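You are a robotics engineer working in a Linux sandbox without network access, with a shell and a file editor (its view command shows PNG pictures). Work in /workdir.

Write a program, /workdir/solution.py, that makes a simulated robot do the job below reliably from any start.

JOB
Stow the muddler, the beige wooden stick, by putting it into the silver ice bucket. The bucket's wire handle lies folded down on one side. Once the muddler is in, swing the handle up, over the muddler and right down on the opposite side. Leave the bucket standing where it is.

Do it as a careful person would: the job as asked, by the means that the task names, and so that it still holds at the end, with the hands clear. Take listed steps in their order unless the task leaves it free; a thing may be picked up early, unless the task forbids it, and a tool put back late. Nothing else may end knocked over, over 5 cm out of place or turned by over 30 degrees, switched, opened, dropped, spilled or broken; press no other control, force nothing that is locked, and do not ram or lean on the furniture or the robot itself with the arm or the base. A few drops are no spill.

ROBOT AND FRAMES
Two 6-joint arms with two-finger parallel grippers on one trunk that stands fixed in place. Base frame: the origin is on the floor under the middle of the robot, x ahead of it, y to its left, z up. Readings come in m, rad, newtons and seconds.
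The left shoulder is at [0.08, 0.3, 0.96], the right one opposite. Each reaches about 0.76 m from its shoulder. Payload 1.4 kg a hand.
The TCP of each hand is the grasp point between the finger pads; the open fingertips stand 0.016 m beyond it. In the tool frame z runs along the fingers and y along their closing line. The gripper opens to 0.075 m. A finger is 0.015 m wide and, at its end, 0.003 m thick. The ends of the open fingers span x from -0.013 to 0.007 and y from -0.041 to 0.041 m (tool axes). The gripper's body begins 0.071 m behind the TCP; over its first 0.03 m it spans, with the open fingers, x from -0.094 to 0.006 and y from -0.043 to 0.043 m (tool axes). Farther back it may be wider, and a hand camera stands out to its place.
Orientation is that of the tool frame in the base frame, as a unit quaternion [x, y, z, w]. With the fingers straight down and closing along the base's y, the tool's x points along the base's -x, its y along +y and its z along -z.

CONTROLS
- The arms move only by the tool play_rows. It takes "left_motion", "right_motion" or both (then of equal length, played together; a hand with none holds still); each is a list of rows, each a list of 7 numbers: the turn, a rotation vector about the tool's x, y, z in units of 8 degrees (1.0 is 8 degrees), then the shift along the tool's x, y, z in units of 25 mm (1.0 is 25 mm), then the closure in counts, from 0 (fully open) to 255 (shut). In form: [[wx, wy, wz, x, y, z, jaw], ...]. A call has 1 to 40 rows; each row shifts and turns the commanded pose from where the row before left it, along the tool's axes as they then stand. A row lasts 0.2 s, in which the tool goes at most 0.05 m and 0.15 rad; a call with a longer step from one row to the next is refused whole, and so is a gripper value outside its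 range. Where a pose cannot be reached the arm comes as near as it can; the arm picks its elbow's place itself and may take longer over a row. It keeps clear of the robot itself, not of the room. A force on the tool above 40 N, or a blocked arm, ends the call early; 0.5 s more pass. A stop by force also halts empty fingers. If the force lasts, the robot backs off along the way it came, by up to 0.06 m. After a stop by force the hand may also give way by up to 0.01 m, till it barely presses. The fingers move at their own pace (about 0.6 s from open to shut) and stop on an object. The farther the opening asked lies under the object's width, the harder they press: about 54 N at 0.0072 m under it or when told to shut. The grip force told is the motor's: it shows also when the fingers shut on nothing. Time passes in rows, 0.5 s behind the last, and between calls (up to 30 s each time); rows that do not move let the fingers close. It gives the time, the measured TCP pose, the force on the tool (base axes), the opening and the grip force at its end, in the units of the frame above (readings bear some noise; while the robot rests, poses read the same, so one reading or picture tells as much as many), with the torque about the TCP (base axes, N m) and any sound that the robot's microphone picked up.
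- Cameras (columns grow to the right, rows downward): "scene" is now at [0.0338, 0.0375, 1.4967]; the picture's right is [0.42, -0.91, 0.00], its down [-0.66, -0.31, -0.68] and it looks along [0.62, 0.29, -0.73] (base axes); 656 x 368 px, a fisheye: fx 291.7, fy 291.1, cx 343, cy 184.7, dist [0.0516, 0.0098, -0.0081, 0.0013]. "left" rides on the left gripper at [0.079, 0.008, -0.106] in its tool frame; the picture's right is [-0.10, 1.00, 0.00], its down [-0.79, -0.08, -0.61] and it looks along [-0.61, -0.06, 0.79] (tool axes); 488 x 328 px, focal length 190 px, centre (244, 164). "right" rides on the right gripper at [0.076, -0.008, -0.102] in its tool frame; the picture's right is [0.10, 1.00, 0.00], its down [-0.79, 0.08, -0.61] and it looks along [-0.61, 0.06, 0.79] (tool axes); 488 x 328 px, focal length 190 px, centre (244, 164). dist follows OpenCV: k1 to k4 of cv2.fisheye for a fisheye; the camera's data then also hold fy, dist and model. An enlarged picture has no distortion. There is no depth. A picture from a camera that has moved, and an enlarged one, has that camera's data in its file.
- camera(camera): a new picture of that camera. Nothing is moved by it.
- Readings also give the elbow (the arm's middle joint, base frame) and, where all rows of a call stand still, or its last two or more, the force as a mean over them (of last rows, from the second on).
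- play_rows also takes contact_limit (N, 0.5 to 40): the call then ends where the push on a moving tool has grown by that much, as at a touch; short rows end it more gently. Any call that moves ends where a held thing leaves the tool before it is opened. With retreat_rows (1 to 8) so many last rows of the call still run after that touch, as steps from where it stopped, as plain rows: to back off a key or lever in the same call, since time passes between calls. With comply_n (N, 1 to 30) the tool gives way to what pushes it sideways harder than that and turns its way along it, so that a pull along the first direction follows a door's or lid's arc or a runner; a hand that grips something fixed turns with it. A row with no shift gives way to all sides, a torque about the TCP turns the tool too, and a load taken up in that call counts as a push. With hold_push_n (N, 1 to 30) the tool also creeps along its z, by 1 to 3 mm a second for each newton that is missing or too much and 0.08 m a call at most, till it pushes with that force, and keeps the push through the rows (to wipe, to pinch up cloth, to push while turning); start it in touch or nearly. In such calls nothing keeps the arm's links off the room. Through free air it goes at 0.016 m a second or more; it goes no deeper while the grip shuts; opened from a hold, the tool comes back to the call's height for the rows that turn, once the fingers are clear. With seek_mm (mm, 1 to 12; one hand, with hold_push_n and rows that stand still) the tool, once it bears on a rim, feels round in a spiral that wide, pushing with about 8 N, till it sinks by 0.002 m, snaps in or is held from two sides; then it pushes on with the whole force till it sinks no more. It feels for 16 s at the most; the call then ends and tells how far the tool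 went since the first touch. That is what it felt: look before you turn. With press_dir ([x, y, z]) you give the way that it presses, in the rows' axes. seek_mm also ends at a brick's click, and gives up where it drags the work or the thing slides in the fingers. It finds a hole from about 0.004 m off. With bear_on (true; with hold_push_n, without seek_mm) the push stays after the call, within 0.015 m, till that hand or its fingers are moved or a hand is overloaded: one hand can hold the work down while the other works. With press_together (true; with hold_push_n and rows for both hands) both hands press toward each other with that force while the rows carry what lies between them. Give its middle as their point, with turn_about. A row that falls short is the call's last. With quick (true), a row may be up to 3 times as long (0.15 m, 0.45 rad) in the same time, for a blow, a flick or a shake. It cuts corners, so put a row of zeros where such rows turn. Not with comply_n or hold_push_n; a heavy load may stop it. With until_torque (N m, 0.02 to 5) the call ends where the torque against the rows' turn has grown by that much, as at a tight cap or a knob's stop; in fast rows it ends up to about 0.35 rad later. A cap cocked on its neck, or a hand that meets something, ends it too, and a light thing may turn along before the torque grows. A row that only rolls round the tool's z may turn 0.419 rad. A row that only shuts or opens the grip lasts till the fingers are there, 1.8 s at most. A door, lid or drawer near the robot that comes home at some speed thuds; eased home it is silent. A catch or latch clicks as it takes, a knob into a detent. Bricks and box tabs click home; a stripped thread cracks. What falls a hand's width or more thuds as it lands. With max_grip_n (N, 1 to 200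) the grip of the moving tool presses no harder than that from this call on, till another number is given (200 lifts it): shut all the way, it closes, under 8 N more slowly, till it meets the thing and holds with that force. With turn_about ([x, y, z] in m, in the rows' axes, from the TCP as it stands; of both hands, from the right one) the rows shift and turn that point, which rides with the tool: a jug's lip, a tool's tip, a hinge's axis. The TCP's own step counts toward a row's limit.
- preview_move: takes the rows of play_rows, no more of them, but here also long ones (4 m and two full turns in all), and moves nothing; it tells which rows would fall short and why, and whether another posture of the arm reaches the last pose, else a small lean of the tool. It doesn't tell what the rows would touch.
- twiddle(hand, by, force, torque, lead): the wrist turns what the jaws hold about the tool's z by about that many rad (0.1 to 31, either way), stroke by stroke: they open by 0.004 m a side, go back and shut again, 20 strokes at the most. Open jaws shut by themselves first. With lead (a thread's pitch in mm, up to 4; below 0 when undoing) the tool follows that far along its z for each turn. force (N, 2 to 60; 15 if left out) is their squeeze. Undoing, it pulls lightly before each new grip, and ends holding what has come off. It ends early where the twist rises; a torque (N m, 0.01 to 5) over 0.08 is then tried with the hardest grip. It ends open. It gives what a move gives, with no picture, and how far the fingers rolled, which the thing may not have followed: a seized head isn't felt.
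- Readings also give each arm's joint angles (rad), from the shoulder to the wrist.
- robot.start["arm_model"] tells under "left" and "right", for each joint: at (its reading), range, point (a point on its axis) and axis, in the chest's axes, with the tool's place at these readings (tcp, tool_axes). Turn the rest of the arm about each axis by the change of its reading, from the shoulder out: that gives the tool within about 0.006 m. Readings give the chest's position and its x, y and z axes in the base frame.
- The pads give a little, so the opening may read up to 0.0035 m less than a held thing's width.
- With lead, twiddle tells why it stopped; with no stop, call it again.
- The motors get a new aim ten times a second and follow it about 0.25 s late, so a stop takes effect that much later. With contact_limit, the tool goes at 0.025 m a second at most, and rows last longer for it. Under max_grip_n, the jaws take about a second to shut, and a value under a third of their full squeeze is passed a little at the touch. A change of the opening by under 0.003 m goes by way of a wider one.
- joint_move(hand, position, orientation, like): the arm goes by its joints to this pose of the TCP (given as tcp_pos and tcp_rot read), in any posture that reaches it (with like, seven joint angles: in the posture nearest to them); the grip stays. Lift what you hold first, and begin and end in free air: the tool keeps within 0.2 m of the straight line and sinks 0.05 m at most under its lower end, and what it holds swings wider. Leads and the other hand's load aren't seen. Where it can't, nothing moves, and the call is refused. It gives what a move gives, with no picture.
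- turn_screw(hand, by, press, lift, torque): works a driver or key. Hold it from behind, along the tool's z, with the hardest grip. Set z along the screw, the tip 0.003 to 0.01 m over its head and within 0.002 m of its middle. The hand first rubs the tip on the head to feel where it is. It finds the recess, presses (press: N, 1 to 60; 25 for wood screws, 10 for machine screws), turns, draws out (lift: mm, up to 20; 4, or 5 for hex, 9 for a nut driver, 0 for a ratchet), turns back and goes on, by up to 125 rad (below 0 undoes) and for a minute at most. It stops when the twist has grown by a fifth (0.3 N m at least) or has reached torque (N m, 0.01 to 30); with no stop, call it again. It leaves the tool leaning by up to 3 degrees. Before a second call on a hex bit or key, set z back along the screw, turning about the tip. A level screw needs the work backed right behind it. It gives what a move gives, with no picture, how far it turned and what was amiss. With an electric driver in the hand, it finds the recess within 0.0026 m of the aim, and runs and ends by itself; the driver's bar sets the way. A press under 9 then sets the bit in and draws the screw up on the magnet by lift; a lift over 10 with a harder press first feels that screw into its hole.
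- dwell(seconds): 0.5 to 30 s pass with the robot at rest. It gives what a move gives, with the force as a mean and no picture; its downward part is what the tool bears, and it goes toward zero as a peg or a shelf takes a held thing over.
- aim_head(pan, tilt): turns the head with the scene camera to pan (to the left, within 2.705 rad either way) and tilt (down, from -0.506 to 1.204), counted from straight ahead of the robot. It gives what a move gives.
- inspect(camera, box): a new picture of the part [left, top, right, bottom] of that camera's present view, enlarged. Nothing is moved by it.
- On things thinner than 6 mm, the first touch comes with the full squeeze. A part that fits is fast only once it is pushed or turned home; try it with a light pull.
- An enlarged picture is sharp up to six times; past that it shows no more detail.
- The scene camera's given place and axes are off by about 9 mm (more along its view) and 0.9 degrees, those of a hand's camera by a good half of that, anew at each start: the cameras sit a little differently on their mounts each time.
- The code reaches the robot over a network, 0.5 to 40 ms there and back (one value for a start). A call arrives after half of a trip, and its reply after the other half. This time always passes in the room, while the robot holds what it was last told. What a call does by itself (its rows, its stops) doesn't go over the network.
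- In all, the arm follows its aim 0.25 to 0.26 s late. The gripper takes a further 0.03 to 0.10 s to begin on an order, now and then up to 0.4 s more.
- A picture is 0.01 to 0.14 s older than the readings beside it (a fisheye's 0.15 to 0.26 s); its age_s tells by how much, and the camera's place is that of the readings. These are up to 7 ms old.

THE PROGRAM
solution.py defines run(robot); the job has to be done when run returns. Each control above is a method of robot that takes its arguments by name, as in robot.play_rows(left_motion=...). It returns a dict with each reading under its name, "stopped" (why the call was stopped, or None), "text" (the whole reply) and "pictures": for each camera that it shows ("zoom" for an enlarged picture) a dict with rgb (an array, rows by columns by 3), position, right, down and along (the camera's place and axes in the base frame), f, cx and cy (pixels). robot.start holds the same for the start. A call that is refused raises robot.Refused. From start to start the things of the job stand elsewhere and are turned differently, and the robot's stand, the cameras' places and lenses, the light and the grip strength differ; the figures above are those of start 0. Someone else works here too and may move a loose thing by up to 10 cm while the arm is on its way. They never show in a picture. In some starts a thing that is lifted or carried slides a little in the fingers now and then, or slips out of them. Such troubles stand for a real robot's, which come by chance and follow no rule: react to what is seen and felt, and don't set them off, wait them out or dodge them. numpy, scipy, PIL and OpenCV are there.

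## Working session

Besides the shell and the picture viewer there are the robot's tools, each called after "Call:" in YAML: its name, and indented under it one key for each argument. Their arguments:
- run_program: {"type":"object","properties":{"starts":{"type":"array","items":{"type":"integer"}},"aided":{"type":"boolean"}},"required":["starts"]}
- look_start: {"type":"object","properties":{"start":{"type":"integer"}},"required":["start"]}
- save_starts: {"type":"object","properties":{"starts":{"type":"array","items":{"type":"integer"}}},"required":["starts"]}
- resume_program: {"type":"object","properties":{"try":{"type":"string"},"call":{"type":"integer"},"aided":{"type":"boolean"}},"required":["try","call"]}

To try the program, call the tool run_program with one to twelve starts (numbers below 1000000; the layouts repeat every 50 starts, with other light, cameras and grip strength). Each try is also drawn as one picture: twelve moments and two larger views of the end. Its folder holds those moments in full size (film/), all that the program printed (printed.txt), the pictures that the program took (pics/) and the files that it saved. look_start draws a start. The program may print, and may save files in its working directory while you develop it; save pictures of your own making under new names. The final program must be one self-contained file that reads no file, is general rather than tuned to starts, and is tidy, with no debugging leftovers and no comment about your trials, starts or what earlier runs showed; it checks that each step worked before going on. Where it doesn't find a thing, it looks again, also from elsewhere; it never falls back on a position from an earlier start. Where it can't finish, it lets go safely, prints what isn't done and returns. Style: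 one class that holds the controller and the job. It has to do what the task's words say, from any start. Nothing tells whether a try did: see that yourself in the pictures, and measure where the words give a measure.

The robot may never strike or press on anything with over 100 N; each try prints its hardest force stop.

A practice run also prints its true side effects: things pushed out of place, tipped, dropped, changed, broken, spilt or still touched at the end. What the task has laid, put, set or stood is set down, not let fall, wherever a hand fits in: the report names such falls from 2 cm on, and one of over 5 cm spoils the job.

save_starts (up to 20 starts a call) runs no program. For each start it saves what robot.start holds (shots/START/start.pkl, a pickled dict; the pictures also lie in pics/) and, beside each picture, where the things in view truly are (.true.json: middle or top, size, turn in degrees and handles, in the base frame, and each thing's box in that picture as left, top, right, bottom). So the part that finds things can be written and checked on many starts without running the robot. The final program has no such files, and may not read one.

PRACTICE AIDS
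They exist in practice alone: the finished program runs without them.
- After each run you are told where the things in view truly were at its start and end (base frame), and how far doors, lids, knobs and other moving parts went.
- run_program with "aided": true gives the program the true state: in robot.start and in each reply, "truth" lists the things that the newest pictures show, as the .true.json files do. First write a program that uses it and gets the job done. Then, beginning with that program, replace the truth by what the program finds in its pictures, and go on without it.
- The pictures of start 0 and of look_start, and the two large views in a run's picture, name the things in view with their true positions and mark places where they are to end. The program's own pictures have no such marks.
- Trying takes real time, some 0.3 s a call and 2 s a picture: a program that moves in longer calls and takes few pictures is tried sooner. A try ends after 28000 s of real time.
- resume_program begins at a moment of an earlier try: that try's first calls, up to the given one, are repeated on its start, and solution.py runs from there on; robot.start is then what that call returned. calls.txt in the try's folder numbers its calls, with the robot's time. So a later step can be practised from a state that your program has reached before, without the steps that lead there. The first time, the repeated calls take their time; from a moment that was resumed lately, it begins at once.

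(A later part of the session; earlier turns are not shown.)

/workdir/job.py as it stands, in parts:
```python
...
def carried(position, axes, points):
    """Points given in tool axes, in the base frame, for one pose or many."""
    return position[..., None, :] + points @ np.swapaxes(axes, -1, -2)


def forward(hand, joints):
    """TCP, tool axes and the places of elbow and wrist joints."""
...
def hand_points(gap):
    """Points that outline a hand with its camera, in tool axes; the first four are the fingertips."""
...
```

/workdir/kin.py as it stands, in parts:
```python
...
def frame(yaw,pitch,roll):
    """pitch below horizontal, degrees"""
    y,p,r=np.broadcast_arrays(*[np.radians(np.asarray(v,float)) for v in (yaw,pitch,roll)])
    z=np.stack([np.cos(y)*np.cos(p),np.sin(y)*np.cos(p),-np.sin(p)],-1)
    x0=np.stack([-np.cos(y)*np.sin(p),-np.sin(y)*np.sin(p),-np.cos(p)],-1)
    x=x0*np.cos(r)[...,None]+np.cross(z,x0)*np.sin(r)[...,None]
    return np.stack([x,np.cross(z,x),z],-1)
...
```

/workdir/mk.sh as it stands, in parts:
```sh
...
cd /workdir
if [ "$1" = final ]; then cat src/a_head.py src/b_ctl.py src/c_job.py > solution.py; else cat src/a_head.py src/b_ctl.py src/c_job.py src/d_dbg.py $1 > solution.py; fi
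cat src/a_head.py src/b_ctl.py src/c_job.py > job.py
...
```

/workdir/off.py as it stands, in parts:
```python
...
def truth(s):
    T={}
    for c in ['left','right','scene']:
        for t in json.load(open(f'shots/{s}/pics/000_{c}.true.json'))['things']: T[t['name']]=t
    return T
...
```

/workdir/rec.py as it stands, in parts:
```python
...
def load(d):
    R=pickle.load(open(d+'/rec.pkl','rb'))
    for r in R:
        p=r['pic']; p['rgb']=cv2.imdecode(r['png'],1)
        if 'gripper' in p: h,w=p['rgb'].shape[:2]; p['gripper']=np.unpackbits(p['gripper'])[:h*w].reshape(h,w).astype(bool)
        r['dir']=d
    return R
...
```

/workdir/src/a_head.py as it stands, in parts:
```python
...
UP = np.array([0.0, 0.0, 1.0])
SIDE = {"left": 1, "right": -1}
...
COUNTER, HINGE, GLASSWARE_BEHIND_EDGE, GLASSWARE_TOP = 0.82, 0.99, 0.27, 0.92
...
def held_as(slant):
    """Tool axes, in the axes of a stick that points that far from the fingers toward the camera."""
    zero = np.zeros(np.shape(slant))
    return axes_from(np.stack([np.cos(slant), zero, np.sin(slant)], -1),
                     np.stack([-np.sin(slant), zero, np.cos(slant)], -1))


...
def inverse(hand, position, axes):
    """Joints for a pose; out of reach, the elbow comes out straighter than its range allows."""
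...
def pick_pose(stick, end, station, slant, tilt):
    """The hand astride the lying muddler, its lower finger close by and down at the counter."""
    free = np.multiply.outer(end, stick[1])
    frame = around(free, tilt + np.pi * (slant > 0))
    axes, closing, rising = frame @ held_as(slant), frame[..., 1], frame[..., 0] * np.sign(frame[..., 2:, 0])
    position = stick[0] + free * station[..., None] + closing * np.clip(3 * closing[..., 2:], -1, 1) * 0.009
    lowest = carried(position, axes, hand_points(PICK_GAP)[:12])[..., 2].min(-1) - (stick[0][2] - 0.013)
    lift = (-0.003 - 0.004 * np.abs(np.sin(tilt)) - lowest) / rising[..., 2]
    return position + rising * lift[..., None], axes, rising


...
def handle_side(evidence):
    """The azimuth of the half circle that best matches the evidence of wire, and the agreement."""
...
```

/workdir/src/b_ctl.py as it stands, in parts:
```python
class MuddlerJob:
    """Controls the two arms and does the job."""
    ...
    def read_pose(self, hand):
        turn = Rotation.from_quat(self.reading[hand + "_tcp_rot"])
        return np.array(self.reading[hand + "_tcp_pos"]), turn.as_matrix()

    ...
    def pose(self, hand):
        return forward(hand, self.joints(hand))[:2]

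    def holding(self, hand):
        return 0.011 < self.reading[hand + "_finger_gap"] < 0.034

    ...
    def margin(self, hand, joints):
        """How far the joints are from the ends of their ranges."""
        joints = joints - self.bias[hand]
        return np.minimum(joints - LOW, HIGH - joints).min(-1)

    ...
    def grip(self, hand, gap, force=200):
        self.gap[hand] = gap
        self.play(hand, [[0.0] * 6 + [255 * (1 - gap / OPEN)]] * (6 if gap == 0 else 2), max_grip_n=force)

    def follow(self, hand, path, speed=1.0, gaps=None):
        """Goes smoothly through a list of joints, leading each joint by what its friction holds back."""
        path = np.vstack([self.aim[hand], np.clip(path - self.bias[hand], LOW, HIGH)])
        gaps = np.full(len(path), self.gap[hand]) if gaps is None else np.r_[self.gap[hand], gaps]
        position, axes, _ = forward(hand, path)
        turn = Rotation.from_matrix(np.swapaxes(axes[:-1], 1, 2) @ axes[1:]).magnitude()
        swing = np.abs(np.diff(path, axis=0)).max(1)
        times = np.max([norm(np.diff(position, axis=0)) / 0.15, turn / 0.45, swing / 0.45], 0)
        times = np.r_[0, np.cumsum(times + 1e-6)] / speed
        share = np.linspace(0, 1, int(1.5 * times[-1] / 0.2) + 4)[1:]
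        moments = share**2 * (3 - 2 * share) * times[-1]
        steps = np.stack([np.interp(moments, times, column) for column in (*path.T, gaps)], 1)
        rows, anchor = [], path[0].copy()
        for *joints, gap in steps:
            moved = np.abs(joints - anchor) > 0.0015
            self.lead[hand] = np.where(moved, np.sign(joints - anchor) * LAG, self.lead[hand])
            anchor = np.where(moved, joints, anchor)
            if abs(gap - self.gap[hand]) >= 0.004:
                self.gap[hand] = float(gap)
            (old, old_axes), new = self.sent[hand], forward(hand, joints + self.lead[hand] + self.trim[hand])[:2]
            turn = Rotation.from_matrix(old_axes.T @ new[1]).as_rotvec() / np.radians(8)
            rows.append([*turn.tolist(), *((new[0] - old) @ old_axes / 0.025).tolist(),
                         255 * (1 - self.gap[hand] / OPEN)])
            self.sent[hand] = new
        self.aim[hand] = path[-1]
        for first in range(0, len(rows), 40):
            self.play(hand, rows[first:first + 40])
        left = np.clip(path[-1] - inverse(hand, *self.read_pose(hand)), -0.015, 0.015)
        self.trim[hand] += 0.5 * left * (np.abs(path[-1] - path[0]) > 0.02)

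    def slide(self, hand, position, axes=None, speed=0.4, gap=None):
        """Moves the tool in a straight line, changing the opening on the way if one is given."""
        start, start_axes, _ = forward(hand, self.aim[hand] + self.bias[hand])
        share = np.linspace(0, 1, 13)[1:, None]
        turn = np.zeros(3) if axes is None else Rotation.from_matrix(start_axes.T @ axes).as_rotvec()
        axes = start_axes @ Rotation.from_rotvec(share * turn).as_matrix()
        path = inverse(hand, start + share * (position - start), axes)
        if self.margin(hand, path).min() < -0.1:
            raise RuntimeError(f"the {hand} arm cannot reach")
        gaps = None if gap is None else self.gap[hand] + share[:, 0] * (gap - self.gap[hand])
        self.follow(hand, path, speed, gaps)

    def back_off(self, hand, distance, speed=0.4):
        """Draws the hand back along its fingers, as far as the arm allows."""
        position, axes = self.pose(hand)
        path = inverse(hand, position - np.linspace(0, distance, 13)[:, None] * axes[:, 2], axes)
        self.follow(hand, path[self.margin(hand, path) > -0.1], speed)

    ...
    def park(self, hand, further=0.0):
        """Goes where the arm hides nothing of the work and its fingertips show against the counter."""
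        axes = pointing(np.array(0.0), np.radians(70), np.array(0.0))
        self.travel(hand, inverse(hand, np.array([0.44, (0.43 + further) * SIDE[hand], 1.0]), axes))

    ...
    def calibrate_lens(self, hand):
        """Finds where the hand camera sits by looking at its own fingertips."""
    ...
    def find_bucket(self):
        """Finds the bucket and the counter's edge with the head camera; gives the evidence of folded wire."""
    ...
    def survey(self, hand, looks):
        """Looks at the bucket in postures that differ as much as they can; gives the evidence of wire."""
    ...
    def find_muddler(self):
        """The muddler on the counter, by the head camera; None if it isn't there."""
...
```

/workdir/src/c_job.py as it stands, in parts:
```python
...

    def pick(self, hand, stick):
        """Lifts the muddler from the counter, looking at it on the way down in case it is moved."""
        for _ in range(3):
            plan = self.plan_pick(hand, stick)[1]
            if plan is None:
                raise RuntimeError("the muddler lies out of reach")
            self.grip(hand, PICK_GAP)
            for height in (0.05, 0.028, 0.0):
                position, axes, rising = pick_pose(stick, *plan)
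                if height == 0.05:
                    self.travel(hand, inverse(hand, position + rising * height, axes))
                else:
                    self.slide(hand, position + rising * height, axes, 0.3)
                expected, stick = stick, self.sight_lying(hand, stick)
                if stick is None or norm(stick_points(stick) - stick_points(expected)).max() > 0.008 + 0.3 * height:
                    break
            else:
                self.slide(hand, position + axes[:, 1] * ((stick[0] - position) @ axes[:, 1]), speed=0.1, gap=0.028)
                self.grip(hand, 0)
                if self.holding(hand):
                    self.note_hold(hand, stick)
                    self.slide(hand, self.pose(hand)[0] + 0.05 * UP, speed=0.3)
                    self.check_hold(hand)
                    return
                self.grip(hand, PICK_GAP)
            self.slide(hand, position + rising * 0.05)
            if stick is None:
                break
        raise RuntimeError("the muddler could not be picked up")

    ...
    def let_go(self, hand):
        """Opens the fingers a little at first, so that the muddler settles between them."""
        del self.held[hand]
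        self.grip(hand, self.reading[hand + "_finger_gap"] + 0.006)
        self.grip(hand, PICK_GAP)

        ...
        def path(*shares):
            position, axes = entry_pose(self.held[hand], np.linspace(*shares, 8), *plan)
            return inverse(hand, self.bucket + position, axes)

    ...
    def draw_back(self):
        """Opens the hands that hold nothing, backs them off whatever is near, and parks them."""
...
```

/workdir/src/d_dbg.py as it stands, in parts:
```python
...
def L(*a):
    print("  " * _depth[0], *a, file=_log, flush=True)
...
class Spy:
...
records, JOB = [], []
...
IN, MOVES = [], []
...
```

View /workdir/o.png

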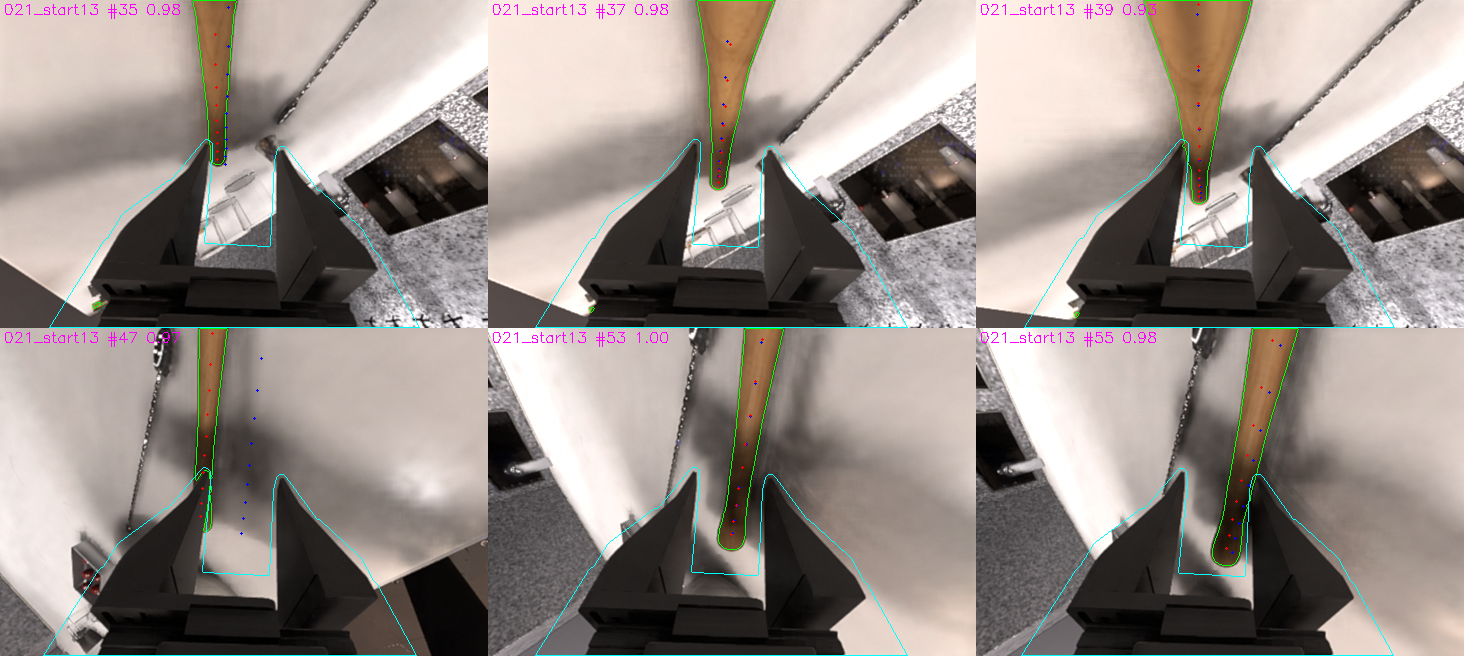

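```bash
cd /workdir && cat > t.py <<'E'
from rec import *
np.set_printoptions(precision=1,suppress=True,linewidth=200)
d=sys.argv[1]; R=load('runs/'+d); M={m['n']:m for m in pickle.load(open('runs/'+d+'/moves.pkl','rb'))}
for n in map(int,sys.argv[2:]):
    r=max([r for r in R if r['n']==n],key=lambda r:r['out'][-1]); bias=r['state'][6:12]; st=r['out'][0]
    for k in (n-1,n+1):
        p,ax,_=forward('right',M[k]['read']+bias); gap=0.048 if k<n else 0.028
        mid,a=st; c=mid+a*((p-mid)@a); t=(c-p)@ax
        tips=carried(p,ax,hand_points(gap)[:4])
        print(n,k,'stick in tool',t*1000,'axis',(a@ax).round(2),'station %.0f'%(((p-mid)@a)*1000),'tips z - stick z',(tips[:,2]-c[2])*1000,'stick z %.1f'%(c[2]*1000),'closing',(ax[:,1]*100).round(), 'fit slope %.3f'%a[2])
E
python3 -W ignore t.py 021_start13 39 55; grep -E "sight_lying|grip.*\(0,\)" runs/021_start14/log.txt | cut -c1-150; awk '/> pick/,/< pick/' runs/021_start14/log.txt | grep -E "follow|plan_pick"|cut -c1-150
```

```text
39 38 stick in tool [  5.5 -13.9  10.9] axis [-0.9 -0.   0.5] station -16 tips z - stick z [ -6.2  20.2 -10.2  16.2] stick z 828.7 closing [78. 36. 51.] fit slope -0.023
39 40 stick in tool [  4.4 -10.3   8.5] axis [-0.9 -0.   0.5] station -14 tips z - stick z [-5.3 11.4 -9.3  7.4] stick z 828.6 closing [77. 36. 52.] fit slope -0.023
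55 54 stick in tool [-0.5 15.3 16.3] axis [1. 0. 0.] station -21 tips z - stick z [27.3 -6.8 27.3 -6.8] stick z 824.8 closing [-70. -28. -66.] fit slope -0.016
55 56 stick in tool [-0.5 10.5 12.4] axis [1. 0. 0.] station -21 tips z - stick z [14.9 -6.4 15.1 -6.2] stick z 824.7 closing [-69. -28. -67.] fit slope -0.016
     - sight_lying #33 ([ 0.6701 -0.2134  0.8235], [ 0.4421 -0.897  -0.    ]) ('true', ([0.676, -0.216, 0.834], 117.0, 0), [1.0, 0.92]) 0.5s
     - sight_lying #37 ([ 0.6696 -0.2122  0.8221], [ 0.4407 -0.8977 -0.    ]) ('true', ([0.676, -0.216, 0.834], 117.0, 0), [1.0, 0.86]) 0.5s
     - sight_lying #39 ([ 0.6696 -0.2128  0.8241], [ 0.4399 -0.8981  0.    ]) ('true', ([0.676, -0.216, 0.834], 117.0, 0), [0.99, 0.85]) 0.6s
     - sight_lying #41 ([ 0.67   -0.2142  0.825 ], [ 0.4396 -0.8982  0.    ]) ('true', ([0.676, -0.216, 0.834], 117.0, 0), [0.94, 0.83]) 0.4s
     - grip #43 None ('right', (0,), 0.0177, 55.8, 'F', [-1.0, 0.4, 1.8]) 0.0s
     - grip #57 None ('left', (0,), 0.0202, 55.8, 'F', [-5.8, 6.0, -0.6]) 0.0s
     - plan_pick #30 (2.9123, (1, -0.0200, 1.5708, 0.5236))  0.0s
     . follow right #32 [ 0.662 -0.195  0.885] err [2.9 1.4 3. ] F [-8.4, -2.1, 0.2] gap 0.048
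     . follow right #34 [ 0.662 -0.195  0.885] err [ 2.2  1.1 -0.4] F [1.6, 0.2, 1.4] gap 0.048
     - plan_pick #34 (2.2118, (1, -0.0200, 1.5708, 0.4363))  0.1s
     . follow right #36 [ 0.648 -0.202  0.877] err [-5.2 -0.6 -4.9] F [-13.5, -3.4, -1.0] gap 0.048
     . follow right #38 [ 0.656 -0.197  0.855] err [ 2.4 -0.1  4.9] F [-2.3, -1.0, 0.6] gap 0.048
     . follow right #40 [ 0.666 -0.192  0.832] err [-0.7 -0.5 11.9] F [-10.9, -2.7, 2.2] gap 0.0481
     . follow right #42 [ 0.659 -0.196  0.828] err [ 6.2 -0.1 12.9] F [6.3, 2.0, 4.0] gap 0.0308
     . follow right #44 [ 0.665 -0.196  0.891] err [ -6.   -2.9 -14.8] F [-8.7, -1.1, -1.9] gap 0.0177
```

```bash
cd /workdir && python3 - <<'E'
def sub(f,a,b,n=1):
    s=open(f).read(); assert s.count(a)>=1,(f,a); assert n!=1 or s.count(a)==1,(f,a,s.count(a)); open(f,'w').write(s.replace(a,b))
def between(f,a,b,new):
    s=open(f).read(); i=s.index(a); j=s.index(b,i) if b else len(s); open(f,'w').write(s[:i]+new+s[j:])
A,B,C,D='src/a_head.py','src/b_ctl.py','src/c_job.py','src/d_dbg.py'
sub(A,"-1, 1) * 0.009\n","-1, 1) * 0.007\n")
sub(A,'''    lift = (-0.003 - 0.004 * np.abs(np.sin(tilt)) - lowest) / rising[..., 2]
    return position + rising * lift[..., None], axes, rising
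''','''    return position - rising * (lowest / rising[..., 2])[..., None], axes, rising
''')
sub(B,'''        left = np.clip(path[-1] - inverse(hand, *self.read_pose(hand)), -0.015, 0.015)
        self.trim[hand] += 0.5 * left * (np.abs(path[-1] - path[0]) > 0.02)
''','''        if position[-1, 2] > COUNTER + 0.025:
            error = np.clip(path[-1] - inverse(hand, *self.read_pose(hand)), -0.015, 0.015)
            self.trim[hand] += 0.5 * error * (np.abs(path[-1] - path[0]) > 0.02)
''')
sub(B,"if position[-1, 2] > COUNTER + 0.025:","if self.aimed(hand)[0][2] > COUNTER + 0.025:")
sub(B,'''    def holding(self''','''    def aimed(self, hand):
        return forward(hand, self.aim[hand] + self.bias[hand])[:2]

    def holding(self''')
sub(B,"start, start_axes, _ = forward(hand, self.aim[hand] + self.bias[hand])","start, start_axes = self.aimed(hand)")
sub(C,'''                else:
                    self.slide(hand, position + rising * height, axes, 0.3)
''','''                elif height:
                    self.slide(hand, position + rising * height, axes, 0.3)
                else:
                    self.slide(hand, position - UP * (0.003 + 0.016 * abs(axes[2, 1])), axes, 0.2)
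''')
sub(C,'''                self.slide(hand, position + axes[:, 1] * ((stick[0] - position) @ axes[:, 1]), speed=0.1, gap=0.028)
                self.grip(hand, 0)
''','''                self.close_on(hand, stick)
''')
sub(C,'''    def pick(self''','''    def close_on(self, hand, stick):
        """Closes the fingers in steps, the lower one staying on the counter just beside the muddler."""
        for gap in (0.036, 0.027):
            position, axes = self.pose(hand)
            closing = axes[:, 1] * np.copysign(1, axes[2, 1])
            tilted = min(3 * closing[2], 1)
            step = closing * tilted * (gap - self.gap[hand]) / 2
            amiss = (stick[0] - position - step) @ closing + tilted * (gap / 2 - 0.015)
            step += closing * [1, 1, 0] * amiss / (1 - closing[2]**2)
            self.slide(hand, self.aimed(hand)[0] + step, speed=0.1, gap=gap)
        self.grip(hand, 0)

    def pick(self''')
E
cat > src/x_pick.py <<'E'

_comb = combinations
def run(robot):
    global combinations
    job = MuddlerJob(Spy(robot)); JOB.append(job)
    _close = MuddlerJob.close_on
    def close(s, hand, stick):
        def rel(tag):
            p, ax = s.pose(hand); mid, a = stick; c = mid + a * ((p - mid) @ a)
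            L("REL", tag, ((c - p) @ ax * 1000).round(1), "tip", ((carried(p, ax, hand_points(s.reading[hand + "_finger_gap"])[:4])[:, 2].min() - c[2]) * 1000).round(1), "err", ((p - s.aimed(hand)[0]) * 1000).round(1), "gap", s.reading[hand + "_finger_gap"])
        rel("before"); _close(s, hand, stick); rel("after"); s.back = s.aimed(hand)
    MuddlerJob.close_on = close
    try:
        for hand in SIDE: job.calibrate_lens(hand)
        job.side = handle_side(job.find_bucket())[0]; job.survey("right", 3); job.park("right")
        for least in TILTS:
            stick = job.find_muddler()
            def comb(*r):
                if len(r) == 4 and len(r[3]) == 21: r = r[:3] + (r[3][np.abs(r[3]) > np.radians(least - 1)],)
                return _comb(*r)
            combinations = comb
            try:
                job.pick("right", stick); L("RESULT", least, "ok", job.held["right"])
                job.slide("right", job.back[0] + 0.006 * UP, job.back[1], 0.2); job.let_go("right"); job.back_off("right", 0.05)
            except RuntimeError as e: L("RESULT", least, e)
            job.draw_back()
    except Exception: L(traceback.format_exc()); print(traceback.format_exc().split(chr(10))[-2])
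    pickle.dump(MOVES, open("moves.pkl", "wb")); pickle.dump(records, open("rec.pkl", "wb"))
TILTS = (0, 0, 30, 35, 40, 45)
E
./mk.sh src/x_pick.py
```

```text
(no output)
```

Call:
run_program:
  starts: [13,31,25]
  aided: true

```text
start 13: the program ran to its end; ended at 397 s after 155 calls; force stops 0; side effects: none; picture: runs/022_start13/film.png
truly, at the start (base frame, m): muddler middle [0.693, -0.204, 0.834], turned 116.0 degrees; ice bucket middle [0.615, 0.057, 0.915], turned -110.0 degrees; ice bucket handle middle [0.555, 0.079, 0.987], turned to 93.0 degrees (shut 93.0, open -93.0); jigger middle [0.83, -0.285, 0.864], turned -90.0 degrees; top tool unit drawer middle [0.78, -0.172, 0.692], slid to 0.0 (shut 0.0, open 0.475)
truly, at the end (base frame, m): muddler middle [0.778, -0.172, 0.831], turned 104.0 degrees; ice bucket middle [0.615, 0.057, 0.915], turned -110.0 degrees; ice bucket handle middle [0.555, 0.079, 0.987], turned to 93.0 degrees (shut 93.0, open -93.0); shot glass middle [0.835, 0.48, 0.85], turned -90.0 degrees; tumbler middle [0.845, -0.4, 0.866], turned -90.0 degrees; jigger middle [0.83, -0.285, 0.864], turned -90.0 degrees; shot glass middle [0.835, 0.56, 0.85], turned -90.0 degrees; tumbler middle [0.857, -0.52, 0.866], turned -90.0 degrees
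truly, parts that move: ice bucket handle turns from 93 (shut) to -93 (open) degrees: 93 at the start, 93 to 93 on the way, 93 at the end; top tool unit drawer slides from 0 (shut) to 475 (open) mm: 0 at the start, 0 to 0 on the way, 0 at the end; second tool unit drawer slides from 0 (shut) to 475 (open) mm: 0 at the start, 0 to 0 on the way, 0 at the end; third tool unit drawer slides from 0 (shut) to 475 (open) mm: 0 at the start, 0 to 0 on the way, 0 at the end

start 31: the program ran to its end; ended at 298 s after 123 calls; force stops 0; side effects: none; picture: runs/022_start31/film.png
truly, at the start (base frame, m): muddler middle [0.732, -0.173, 0.834], turned -108.0 degrees; ice bucket middle [0.652, 0.087, 0.915], turned 62.0 degrees; top tool unit drawer middle [0.78, -0.222, 0.692], slid to 0.0 (shut 0.0, open 0.475); jigger middle [0.83, -0.335, 0.864], turned -90.0 degrees
truly, at the end (base frame, m): muddler middle [0.787, -0.182, 0.831], turned -96.0 degrees; ice bucket middle [0.652, 0.087, 0.915], turned 62.0 degrees; ice bucket handle middle [0.708, 0.056, 0.987], turned to 93.0 degrees (shut 93.0, open -93.0); shot glass middle [0.835, 0.43, 0.85], turned -90.0 degrees; shot glass middle [0.835, 0.51, 0.85], turned -90.0 degrees; jigger middle [0.83, -0.335, 0.864], turned -90.0 degrees; tumbler middle [0.845, -0.45, 0.866], turned -90.0 degrees
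truly, parts that move: top tool unit drawer slides from 0 (shut) to 475 (open) mm: 0 at the start, 0 to 0 on the way, 0 at the end; ice bucket handle turns from 93 (shut) to -93 (open) degrees: 93 at the start, 93 to 93 on the way, 93 at the end; second tool unit drawer slides from 0 (shut) to 475 (open) mm: 0 at the start, 0 to 0 on the way, 0 at the end; third tool unit drawer slides from 0 (shut) to 475 (open) mm: 0 at the start, 0 to 0 on the way, 0 at the end

start 25: the program ran to its end; ended at 408 s after 163 calls; force stops 0; side effects: none; picture: runs/022_start25/film.png
truly, at the start (base frame, m): muddler middle [0.669, -0.195, 0.834], turned 91.0 degrees; ice bucket middle [0.639, 0.148, 0.915], turned -14.0 degrees; ice bucket handle middle [0.623, 0.086, 0.987], turned to 93.0 degrees (shut 93.0, open -93.0); jigger middle [0.83, -0.285, 0.864], turned -90.0 degrees; top tool unit drawer middle [0.78, -0.172, 0.692], slid to 0.0 (shut 0.0, open 0.475)
truly, at the end (base frame, m): muddler middle [0.694, -0.196, 0.832], turned 94.0 degrees; ice bucket middle [0.639, 0.148, 0.915], turned -14.0 degrees; ice bucket handle middle [0.623, 0.086, 0.987], turned to 93.0 degrees (shut 93.0, open -93.0); shot glass middle [0.835, 0.48, 0.85], turned -90.0 degrees; tumbler middle [0.845, -0.4, 0.866], turned -90.0 degrees; shot glass middle [0.835, 0.56, 0.85], turned -90.0 degrees
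truly, parts that move: ice bucket handle turns from 93 (shut) to -93 (open) degrees: 93 at the start, 93 to 93 on the way, 93 at the end; top tool unit drawer slides from 0 (shut) to 475 (open) mm: 0 at the start, 0 to 0 on the way, 0 at the end; second tool unit drawer slides from 0 (shut) to 475 (open) mm: 0 at the start, 0 to 0 on the way, 0 at the end; third tool unit drawer slides from 0 (shut) to 475 (open) mm: 0 at the start, 0 to 0 on the way, 0 at the end
```

```bash
cd /workdir && for s in 13 31 25; do echo == $s; grep -E "REL|RESULT|plan_pick|find_muddler|Error" runs/022_start$s/log.txt | sed -e 's/- find_muddler.*true/true/' -e 's/^ *//' | cut -c1-130; done
```

```text
== 13
true', ([0.693, -0.204, 0.834], 116.0, 0), [0.62, 0.99]) 0.7s
- plan_pick #20 (2.4539, (1, -0.0200, -0.9599, 0.4363))  0.1s
REL before [ 7.3 -9.6 10.1] tip -10.7 err [ 1.5 -1.  13.4] gap 0.0481
REL after [ 5.9 -2.8  8.1] tip -9.3 err [10.4  2.  13.3] gap 0.0168
RESULT 0 ok (array([-0.0052, -0.0009,  0.0157]), array([-0.8125, -0.0122,  0.5828]))
true', ([0.694, -0.204, 0.834], 117.0, 36), [0.6, 1.0]) 0.3s
- plan_pick #41 (2.5862, (1, -0.0200, -1.1345, 0.5236))  0.0s
REL before [  6.4 -11.1  13.3] tip -9.4 err [ 2.1 -0.7 15.5] gap 0.0474
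REL after [ 6.9 -4.4 14.2] tip -4.3 err [14.   2.6 19.1] gap 0.0164
RESULT 0 ok (array([-0.0057, -0.0006,  0.0208]), array([-0.9123, -0.028 ,  0.4086]))
true', ([0.691, -0.205, 0.832], 116.0, 90), [0.63, 1.0]) 0.6s
- plan_pick #62 (2.5342, (1, -0.0200, -1.1345, 0.5236))  0.1s
REL before [  6.3 -11.1  13. ] tip -9.9 err [ 2.  -1.3 15.5] gap 0.0481
REL after [ 5.7 -3.5 11.7] tip -7.2 err [14.5  2.3 16.5] gap 0.0167
RESULT 30 ok (array([-0.0078, -0.0005,  0.0187]), array([-0.9051, -0.0102,  0.4251]))
true', ([0.694, -0.204, 0.831], 115.0, 144), [0.61, 0.99]) 0.5s
- plan_pick #83 (3.2618, (1, -0.0200, -1.2217, 0.6109))  0.0s
REL before [  5.2 -13.8  13.8] tip -9.1 err [ 5.1 -2.2 17. ] gap 0.0477
REL after [ 6.5 -1.9 17.2] tip -4.4 err [15.9  2.9 19.6] gap 0.0168
RESULT 35 ok (array([-0.0089, -0.0002,  0.0228]), array([-0.9388, -0.0108,  0.3444]))
true', ([0.694, -0.205, 0.831], 115.0, 162), [0.61, 0.99]) 0.6s
- plan_pick #104 (4.1695, (1, -0.0200, -1.3090, 0.6981))  0.0s
REL before [  4.1 -15.   14.6] tip -8.6 err [ 7.3 -1.5 18.7] gap 0.0477
REL after [ 5.9 15.3 21.7] tip -7.6 err [ 5.9 -0.2 11.9] gap 0.0001
- plan_pick #116 (4.2208, (1, -0.0200, -1.3090, 0.6981))  0.0s
RESULT 40 the muddler could not be picked up
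true', ([0.769, -0.174, 0.831], 110.0, 162), [0.65, 0.99]) 0.4s
- plan_pick #125 (8.0545, (1, -0.0600, 1.6581, 0.8727))  0.0s
- plan_pick #129 (7.7170, (1, -0.0400, 1.5708, 0.8727))  0.0s
REL before [-0.2 15.2 15.6] tip -8.9 err [ 4.1  3.5 20.6] gap 0.0483
REL after [ -0.1 -14.3  29. ] tip -5.0 err [ 4.5  1.3 15.1] gap 0.0001
- plan_pick #141 (7.6106, (1, -0.0400, 1.5708, 0.8727))  0.0s
REL before [-0.1 13.5 16.8] tip -9.2 err [ 4.1 -0.2 19.4] gap 0.0477
REL after [ -0.1 -10.8  25.3] tip -4.5 err [ 8.2 -0.8 15.2] gap 0.0
RESULT 45 the muddler could not be picked up
== 31
true', ([0.732, -0.173, 0.834], -108.0, 0), [0.64, 0.97]) 0.5s
- plan_pick #20 (3.1040, (1, -0.0400, -0.8727, -0.5236))  0.1s
RESULT 0 the right arm cannot reach
true', ([0.732, -0.173, 0.834], -108.0, 0), [0.62, 0.95]) 0.5s
- plan_pick #31 (3.1043, (1, -0.0400, -0.8727, -0.5236))  0.0s
RESULT 0 the right arm cannot reach
true', ([0.732, -0.173, 0.834], -108.0, 0), [0.65, 0.96]) 0.6s
- plan_pick #42 (3.1036, (1, -0.0400, -0.8727, -0.5236))  0.0s
- plan_pick #46 (4.4241, (1, -0.0400, -0.8727, -0.6109))  0.0s
REL before [10.1 11.  11.4] tip -9.5 err [ 2.9  2.8 16.4] gap 0.0481
REL after [ 9.6  1.3 11. ] tip -7.0 err [11.6 -0.8 17. ] gap 0.0176
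RESULT 30 ok (array([-0.0211,  0.0017,  0.0362]), array([-0.7602,  0.0255,  0.6491]))
true', ([0.732, -0.174, 0.834], -107.0, 18), [0.64, 0.96]) 0.5s
- plan_pick #67 (3.5980, (1, -0.0200, -0.9599, -0.6109))  0.0s
- plan_pick #71 (4.6978, (1, -0.0600, -0.9599, -0.6109))  0.0s
REL before [ 9.4 11.7 13.1] tip -8.6 err [ 2.6  1.3 16.4] gap 0.0473
REL after [ 9.3  2.  12.6] tip -6.5 err [12.5 -0.7 17.3] gap 0.0188
RESULT 35 ok (array([-0.0401,  0.0023,  0.047 ]), array([-0.8164,  0.0262,  0.5769]))
true', ([0.73, -0.174, 0.834], -106.0, 36), [0.65, 0.96]) 0.6s
- plan_pick #92 (4.3441, (1, -0.0200, -1.1345, -0.6981))  0.0s
- plan_pick #96 (4.9765, (1, -0.0400, -1.1345, -0.6981))  0.0s
REL before [ 7.5 13.2 15.2] tip -8.7 err [ 4.5  5.1 19.5] gap 0.0485
REL after [ 8.7 -5.4 18.3] tip -2.6 err [ 9.6 -0.1 17.5] gap 0.0001
- plan_pick #108 (4.6695, (1, -0.0400, -1.1345, -0.6981))  0.0s
RESULT 40 the muddler could not be picked up
true', ([0.787, -0.182, 0.831], -96.0, 162), [0.95, 0.67]) 0.6s
- plan_pick #117 (11.2383, (1, -0.0800, -1.2217, -0.8727))  0.0s
- plan_pick #121 (inf, None)  0.0s
RESULT 45 the muddler lies out of reach
== 25
true', ([0.669, -0.195, 0.834], 91.0, 0), [0.65, 0.95]) 0.5s
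- plan_pick #20 (2.5162, (-1, -0.0200, -1.2217, -0.5236))  0.1s
REL before [ 5.8  8.7 15.8] tip -9.0 err [-0.9  2.6 15.4] gap 0.0481
REL after [ 5.   2.6 13.3] tip -6.6 err [ 8.2  4.9 16.1] gap 0.0167
RESULT 0 ok (array([-0.0087,  0.0017,  0.018 ]), array([ 0.9439,  0.0078, -0.3302]))
true', ([0.674, -0.195, 0.834], 92.0, 18), [0.67, 0.94]) 0.3s
- plan_pick #41 (2.5949, (-1, -0.0200, -1.2217, -0.5236))  0.0s
REL before [ 5.5 10.  14.9] tip -9.3 err [ 0.3  1.9 14.9] gap 0.0484
REL after [ 5.   3.8 13.3] tip -6.1 err [12.1  1.6 16.3] gap 0.0167
RESULT 0 ok (array([-0.0137,  0.0021,  0.0209]), array([ 0.9434, -0.0038, -0.3317]))
true', ([0.672, -0.196, 0.834], 93.0, 36), [0.62, 0.94]) 0.4s
- plan_pick #62 (2.5681, (-1, -0.0200, -1.2217, -0.5236))  0.0s
REL before [ 5.3 11.4 14.4] tip -9.0 err [ 1.6  0.8 15.7] gap 0.0477
REL after [ 5.2  2.1 13.9] tip -6.5 err [12.9  0.8 16.3] gap 0.0168
RESULT 30 ok (array([-0.0144,  0.0015,  0.021 ]), array([ 0.9432,  0.0112, -0.3319]))
true', ([0.67, -0.197, 0.833], 94.0, 54), [0.95, 0.64]) 0.5s
- plan_pick #83 (3.2388, (-1, -0.0200, -1.3090, -0.6109))  0.0s
REL before [ 4.2 11.4 15.6] tip -9.3 err [ 1.8  2.2 16.2] gap 0.0479
REL after [ 4.4  2.2 15.5] tip -5.8 err [13.2  4.8 17.4] gap 0.0165
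RESULT 35 ok (array([-0.0101,  0.0015,  0.0193]), array([ 0.9686,  0.0141, -0.2482]))
true', ([0.67, -0.197, 0.833], 96.0, 72), [0.94, 0.67]) 0.7s
- plan_pick #104 (4.1926, (-1, -0.0200, -1.3963, -0.6981))  0.1s
REL before [ 3.1 14.  17. ] tip -7.4 err [ 3.6  2.  18.1] gap 0.0475
REL after [ 4.2  1.6 21.3] tip -2.6 err [15.2  4.7 20.7] gap 0.0164
RESULT 40 ok (array([-0.0155,  0.0013,  0.0242]), array([ 0.983 ,  0.0206, -0.1825]))
true', ([0.661, -0.199, 0.833], 95.0, 72), [0.93, 0.69]) 0.4s
- plan_pick #125 (5.3110, (-1, -0.0200, -1.3963, -0.7854))  0.0s
REL before [ 3.1 15.1 17.5] tip -7.4 err [ 4.3  3.6 19. ] gap 0.0483
REL after [  5.  -13.9  25.3] tip -5.5 err [ 6.7  2.6 12.4] gap 0.0
- plan_pick #137 (5.5556, (-1, -0.0200, -1.4835, -0.7854))  0.0s
REL before [ 1.6 14.9 17.9] tip -7.3 err [ 4.4  0.1 19.8] gap 0.0484
REL after [  2.4 -14.3  23.5] tip -7.2 err [ 6.   1.1 10.8] gap 0.0
- plan_pick #149 (5.5650, (-1, -0.0200, -1.4835, -0.7854))  0.0s
REL before [ 1.6 15.6 17.6] tip -6.9 err [ 4.9  2.6 19.9] gap 0.0483
REL after [  2.7 -12.1  25.9] tip -4.0 err [ 8.2  1.2 14.2] gap 0.0
RESULT 45 the muddler could not be picked up
```

```bash
cd /workdir && python3 - <<'E'
def sub(f,a,b,n=1):
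    s=open(f).read(); assert s.count(a)>=1,(f,a); assert n!=1 or s.count(a)==1,(f,a,s.count(a)); open(f,'w').write(s.replace(a,b))
A,B,C,D='src/a_head.py','src/b_ctl.py','src/c_job.py','src/d_dbg.py'
sub(A," + closing * np.clip(3 * closing[..., 2:], -1, 1) * 0.007\n","\n")
sub(A,"axes, closing, rising = frame @ held_as(slant), frame[..., 1], frame[..., 0] * np.sign(frame[..., 2:, 0])","axes, rising = frame @ held_as(slant), frame[..., 0] * np.sign(frame[..., 2:, 0])")
sub(C,'''            step = closing * tilted * (gap - self.gap[hand]) / 2
            amiss = (stick[0] - position - step) @ closing + tilted * (gap / 2 - 0.015)
''','''            step = closing * tilted * (gap - self.gap[hand]) / 2
            amiss = (stick[0] - position - step) @ closing + tilted * (gap / 2 - 0.012)
''')
sub(C,'''            self.slide(hand, self.aimed(hand)[0] + step, speed=0.1, gap=gap)
        self.grip(hand, 0)
''','''            self.slide(hand, self.aimed(hand)[0] + step, speed=0.1, gap=gap)
        self.grip(hand, 0, 5)
        self.grip(hand, 0)
''')
sub(B,'''        if self.margin(hand, path).min() < -0.1:''','''        if self.margin(hand, path).min() < -0.35:''')
X='src/x_pick.py'
sub(X,'''            L("REL", tag,''','''            s.robot.camera(camera=hand); t = np.array(s.robot.truth["muddler"]["centre"]); T0.append(t)
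            L("REL", tag, "moved", ((t - T0[0]) * 1000)[[0, 2]].round(),''')
sub(X,'''        rel("before"); _close(s, hand, stick); rel("after"); s.back''','''        T0 = []; sl, gr = s.slide, s.grip
        s.slide = lambda *a, **k: (sl(*a, **k), rel("step"))
        s.grip = lambda *a, **k: (gr(*a, **k), rel("shut"))
        rel("land"); _close(s, hand, stick); del s.slide, s.grip; s.back''')
sub(X,"TILTS = (0, 0, 30, 35, 40, 45)","TILTS = (0, 40, 45, 50)")
E
./mk.sh src/x_pick.py;  grep -B8 "cannot reach" runs/022_start31/log.txt | head -12 | cut -c1-160
```

```text
 - find_muddler #20 ([ 0.7299 -0.1563  0.833 ], [0.2885 0.9575 0.    ]) ('true', ([0.732, -0.173, 0.834], -108.0, 0), [0.64, 0.97]) 0.5s
 > pick (right, ([ 0.7299 -0.1563  0.833 ], [0.2885 0.9575 0.    ])) call 20 t 39.7
   - plan_pick #20 (3.1040, (1, -0.0400, -0.8727, -0.5236))  0.1s
   - grip #21 None ('right', (0.048,), 0.0481, 0.1, 'F', [4.3, -0.9, 1.6]) 0.0s
   . follow right #22 [ 0.694 -0.187  0.89 ] err [2.  0.7 3.6] F [-6.6, -1.1, -0.1] gap 0.0481
   - sight_lying #23 ([ 0.7481 -0.1468  0.8276], [ 0.2722  0.9623 -0.    ]) ('true', ([0.732, -0.173, 0.834], -108.0, 0), [1.0, 0.63]) 0.5s
   . follow right #24 [ 0.722 -0.182  0.862] err [-0.8  1.4 -0.4] F [1.5, 0.1, 1.0] gap 0.0481
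   - sight_lying #25 ([ 0.7503 -0.1533  0.8326], [ 0.2773  0.9608 -0.    ]) ('true', ([0.732, -0.173, 0.834], -108.0, 0), [0.98, 0.32]) 0.4s
 RESULT 0 the right arm cannot reach
--
 - find_muddler #31 ([ 0.73   -0.1563  0.833 ], [0.2887 0.9574 0.    ]) ('true', ([0.732, -0.173, 0.834], -108.0, 0), [0.62, 0.95]) 0.5s
 > pick (right, ([ 0.73   -0.1563  0.833 ], [0.2887 0.9574 0.    ])) call 31 t 69.4
```

Call:
run_program:
  starts: [13,25]
  aided: true

```text
start 13: the program ran to its end; ended at 253 s after 142 calls; force stops 1, the hardest at 40 N; side effects: none; picture: runs/023_start13/film.png
truly, at the start (base frame, m): muddler middle [0.693, -0.204, 0.834], turned 116.0 degrees; ice bucket middle [0.615, 0.057, 0.915], turned -110.0 degrees; ice bucket handle middle [0.555, 0.079, 0.987], turned to 93.0 degrees (shut 93.0, open -93.0); jigger middle [0.83, -0.285, 0.864], turned -90.0 degrees; top tool unit drawer middle [0.78, -0.172, 0.692], slid to 0.0 (shut 0.0, open 0.475)
truly, at the end (base frame, m): muddler middle [0.746, -0.181, 0.833], turned 111.0 degrees; ice bucket middle [0.615, 0.057, 0.915], turned -110.0 degrees; ice bucket handle middle [0.555, 0.079, 0.987], turned to 93.0 degrees (shut 93.0, open -93.0); shot glass middle [0.835, 0.48, 0.85], turned -90.0 degrees; tumbler middle [0.845, -0.4, 0.866], turned -90.0 degrees; jigger middle [0.83, -0.285, 0.864], turned -90.0 degrees; shot glass middle [0.835, 0.56, 0.85], turned -90.0 degrees; tumbler middle [0.857, -0.52, 0.866], turned -90.0 degrees
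truly, parts that move: ice bucket handle turns from 93 (shut) to -93 (open) degrees: 93 at the start, 93 to 93 on the way, 93 at the end; top tool unit drawer slides from 0 (shut) to 475 (open) mm: 0 at the start, 0 to 0 on the way, 0 at the end; second tool unit drawer slides from 0 (shut) to 475 (open) mm: 0 at the start, 0 to 0 on the way, 0 at the end; third tool unit drawer slides from 0 (shut) to 475 (open) mm: 0 at the start, 0 to 0 on the way, 0 at the end

start 25: the program ran to its end; ended at 247 s after 125 calls; force stops 0; side effects: none; picture: runs/023_start25/film.png
truly, at the start (base frame, m): muddler middle [0.669, -0.195, 0.834], turned 91.0 degrees; ice bucket middle [0.639, 0.148, 0.915], turned -14.0 degrees; ice bucket handle middle [0.623, 0.086, 0.987], turned to 93.0 degrees (shut 93.0, open -93.0); jigger middle [0.83, -0.285, 0.864], turned -90.0 degrees; top tool unit drawer middle [0.78, -0.172, 0.692], slid to 0.0 (shut 0.0, open 0.475)
truly, at the end (base frame, m): muddler middle [0.774, -0.196, 0.832], turned 91.0 degrees; ice bucket middle [0.639, 0.148, 0.915], turned -14.0 degrees; ice bucket handle middle [0.623, 0.086, 0.987], turned to 93.0 degrees (shut 93.0, open -93.0); shot glass middle [0.835, 0.48, 0.85], turned -90.0 degrees; tumbler middle [0.845, -0.4, 0.866], turned -90.0 degrees; shot glass middle [0.835, 0.56, 0.85], turned -90.0 degrees
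truly, parts that move: ice bucket handle turns from 93 (shut) to -93 (open) degrees: 93 at the start, 93 to 93 on the way, 93 at the end; top tool unit drawer slides from 0 (shut) to 475 (open) mm: 0 at the start, 0 to 0 on the way, 0 at the end; second tool unit drawer slides from 0 (shut) to 475 (open) mm: 0 at the start, 0 to 0 on the way, 0 at the end; third tool unit drawer slides from 0 (shut) to 475 (open) mm: 0 at the start, 0 to 0 on the way, 0 at the end
```

```bash
cd /workdir && for s in 13 25; do echo == $s; grep -E "REL|RESULT|plan_pick|Error" runs/023_start$s/log.txt | sed -e 's/- find_muddler.*true/true/' -e 's/^ *//' -e 's/  */ /g' -e 's/REL //' | cut -c1-110; done
```

```text
== 13
- plan_pick #20 (2.0611, (1, -0.0200, 1.3963, 0.4363)) 0.1s
- plan_pick #24 (2.0316, (1, -0.0200, 1.3963, 0.4363)) 0.1s
land moved [0. 0.] [-3.9 6.6 20.5] tip -4.7 err [ 1.7 1.4 18.2] gap 0.048
step moved [0. 0.] [-3.4 8.8 17.2] tip -4.7 err [ 4.6 1.8 18.8] gap 0.038
step moved [5. 0.] [-3.5 7.1 17.1] tip -3.7 err [ 9.6 3.2 20.4] gap 0.0288
shut moved [3. 0.] [-3.2 4.2 16.1] tip -3.5 err [ 8. 2. 18.2] gap 0.0187
shut moved [4. 0.] [-3.2 4.3 16.1] tip -3.3 err [ 8.1 2. 18.2] gap 0.0179
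RESULT 0 ok (array([0.0237, 0.0014, 0.0214]), array([0.9913, 0.0067, 0.1318]))
- plan_pick #51 (4.1625, (1, -0.0200, -1.3090, 0.6981)) 0.0s
land moved [0. 0.] [ 5.8 -8.3 20.5] tip -8.6 err [ 5.4 -2.6 19.1] gap 0.0478
RESULT 40 a move of the right arm failed: stopped in row 5 (right hand): the force on the tool passed its limi
- plan_pick #66 (5.2678, (1, -0.0200, -1.3963, 0.7854)) 0.0s
shut moved [0. 0.] [-219.5 143.3 264.3] tip 156.2 err [-1.6 1.3 2. ] gap 0.0477
step moved [0. 0.] [ 8.3 -1.7 45.8] tip 3.9 err [-0.2 -0.5 0.9] gap 0.0477
step moved [0. 0.] [ 4.1 -9.6 21.2] tip -8.6 err [ 5.9 -2.4 20.5] gap 0.0477
land moved [0. 0.] [ 4.5 -9.1 23.4] tip -7.4 err [ 5.9 -2.4 20.5] gap 0.0477
step moved [0. 0.] [ 3.4 -8.6 17. ] tip -8.8 err [ 8.1 -1.9 21. ] gap 0.0377
step moved [0. 0.] [ 3.7 -8.1 19.1] tip -7.6 err [ 8.1 -1.9 21. ] gap 0.0377
step moved [19. -2.] [ 3.3 -5.6 16.9] tip -7.7 err [11.2 -0.4 22.3] gap 0.0282
step moved [19. -2.] [ 3.7 -5.1 19. ] tip -6.6 err [11.2 -0.4 22.3] gap 0.0282
shut moved [19. -2.] [ 3.1 3.7 16.1] tip -4.5 err [ 5.4 -0.6 15.2] gap 0.0
shut moved [19. -2.] [ 3.4 4.2 18.3] tip -3.3 err [ 5.4 -0.6 15.2] gap 0.0
shut moved [19. -2.] [ 3.1 3.9 16. ] tip -4.7 err [ 5.3 -0.6 15. ] gap 0.0
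shut moved [19. -2.] [ 3.4 4.4 18.2] tip -3.5 err [ 5.3 -0.6 15. ] gap 0.0
- plan_pick #91 (5.4546, (1, -0.0200, -1.4835, 0.7854)) 0.0s
- plan_pick #95 (5.6925, (1, -0.0200, -1.4835, 0.7854)) 0.0s
land moved [0. 0.] [ 2.6 -7.9 24.5] tip -7.8 err [ 6. -4.5 20.6] gap 0.0482
step moved [0. 0.] [ 2. -7.2 19.1] tip -8.0 err [ 6.5 -1.9 20.7] gap 0.0373
step moved [24. 0.] [ 1.8 -4.5 18.1] tip -7.4 err [ 9.6 -1.5 21.7] gap 0.0279
shut moved [24. 0.] [ 1.8 2.6 17.6] tip -2.5 err [ 5.5 -2.6 16.4] gap 0.0
shut moved [24. 0.] [ 1.8 2.7 17.5] tip -2.7 err [ 5.5 -2.6 16.2] gap 0.0
RESULT 45 the muddler could not be picked up
- plan_pick #118 (6.6790, (1, -0.0200, -1.3963, 0.8727)) 0.0s
land moved [0. 0.] [ 4.6 -8.9 24.7] tip -8.6 err [ 6.2 -2.8 20.2] gap 0.0484
step moved [0. 0.] [ 3.8 -7.4 19.8] tip -8.3 err [ 7.4 -1.6 20.6] gap 0.0367
step moved [0. 0.] [ 3.8 -5. 19.7] tip -7.1 err [10.4 -1.4 22.5] gap 0.0285
shut moved [0. 0.] [ 3.5 -0.6 18.9] tip -6.7 err [ 8.5 -2. 18.5] gap 0.0176
shut moved [0. 0.] [ 3.5 -0.7 18.8] tip -6.5 err [ 8.5 -1.5 18.5] gap 0.0172
RESULT 50 ok (array([-0.0109, 0.0003, 0.0194]), array([-0.9829, 0.0147, 0.1835]))
== 25
- plan_pick #20 (2.1290, (-1, -0.0200, -1.1345, -0.4363)) 0.0s
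land moved [0. 0.] [ 8.1 1.1 17.1] tip -9.1 err [-1.3 0.4 14.7] gap 0.0483
step moved [0. 0.] [ 6.8 2.3 14.2] tip -9.2 err [-5.3 0.2 15. ] gap 0.0393
step moved [0. 0.] [ 5.4 4.5 11.1] tip -9.2 err [-2.3 0.2 15.5] gap 0.0287
shut moved [10. 0.] [3.6 9.7 7.3] tip -8.4 err [ 3.9 0.9 14. ] gap 0.0173
shut moved [11. 0.] [ 3.3 10.5 6.8] tip -8.3 err [ 4.8 1.5 13.9] gap 0.0166
RESULT 0 ok (array([-0.0056, 0.0015, 0.015 ]), array([ 0.9058, 0.0045, -0.4236]))
- plan_pick #47 (4.1724, (-1, -0.0200, -1.3963, -0.6981)) 0.0s
land moved [0. 0.] [ 4.3 6.5 22.9] tip -8.0 err [ 3.4 2.2 18.1] gap 0.0476
step moved [0. 0.] [ 3.2 8.3 16.9] tip -7.7 err [ 5.7 2.6 18.7] gap 0.0365
step moved [1. 0.] [ 3.1 5.5 16.2] tip -7.2 err [ 9.8 3.6 19.5] gap 0.0276
shut moved [2. 0.] [ 3. 2.8 15.6] tip -6.1 err [ 8.4 3.4 17.3] gap 0.0176
shut moved [2. 0.] [ 3. 2.8 15.6] tip -5.7 err [ 8.4 3.4 17.3] gap 0.0167
RESULT 40 ok (array([-0.0167, 0.0013, 0.0207]), array([ 0.9843, 0.0033, -0.1764]))
- plan_pick #74 (5.3029, (-1, -0.0200, -1.3963, -0.7854)) 0.0s
land moved [0. 0.] [ 4.4 7.6 24.2] tip -7.9 err [ 4.5 2.9 19.7] gap 0.0476
step moved [0. 0.] [ 3.4 7.4 19.2] tip -8.0 err [ 5.6 2.7 20.3] gap 0.0376
step moved [0. 0.] [ 3.4 4.2 18.2] tip -7.5 err [ 8.6 0.6 21. ] gap 0.0277
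shut moved [1. 0.] [ 3.2 1.6 17.1] tip -6.5 err [ 7.7 0.5 18.3] gap 0.0178
shut moved [1. 0.] [ 3.2 1.6 17. ] tip -6.1 err [ 7.7 0.7 18.3] gap 0.0168
RESULT 45 ok (array([-0.0194, 0.0004, 0.0205]), array([ 0.9827, 0.0214, -0.1841]))
- plan_pick #101 (6.6778, (-1, -0.0200, -1.3963, -0.8727)) 0.0s
land moved [0. 0.] [ 4.9 8.3 25.8] tip -8.0 err [ 4.6 4. 20. ] gap 0.0478
step moved [0. 0.] [ 4.1 6. 22.2] tip -7.6 err [ 3.7 3.4 20.6] gap 0.0365
step moved [0. 0.] [ 3.9 3.7 20.4] tip -7.1 err [ 5.9 1.7 21.5] gap 0.0275
shut moved [-1. 0.] [ 3.7 1.5 19.4] tip -5.5 err [ 5.5 0.6 19.2] gap 0.0176
shut moved [-1. 0.] [ 3.7 1.6 19.4] tip -5.1 err [ 5.5 0.2 19.2] gap 0.0166
RESULT 50 ok (array([-0.0189, 0.0008, 0.0226]), array([ 0.982 , 0.0158, -0.1881]))
```

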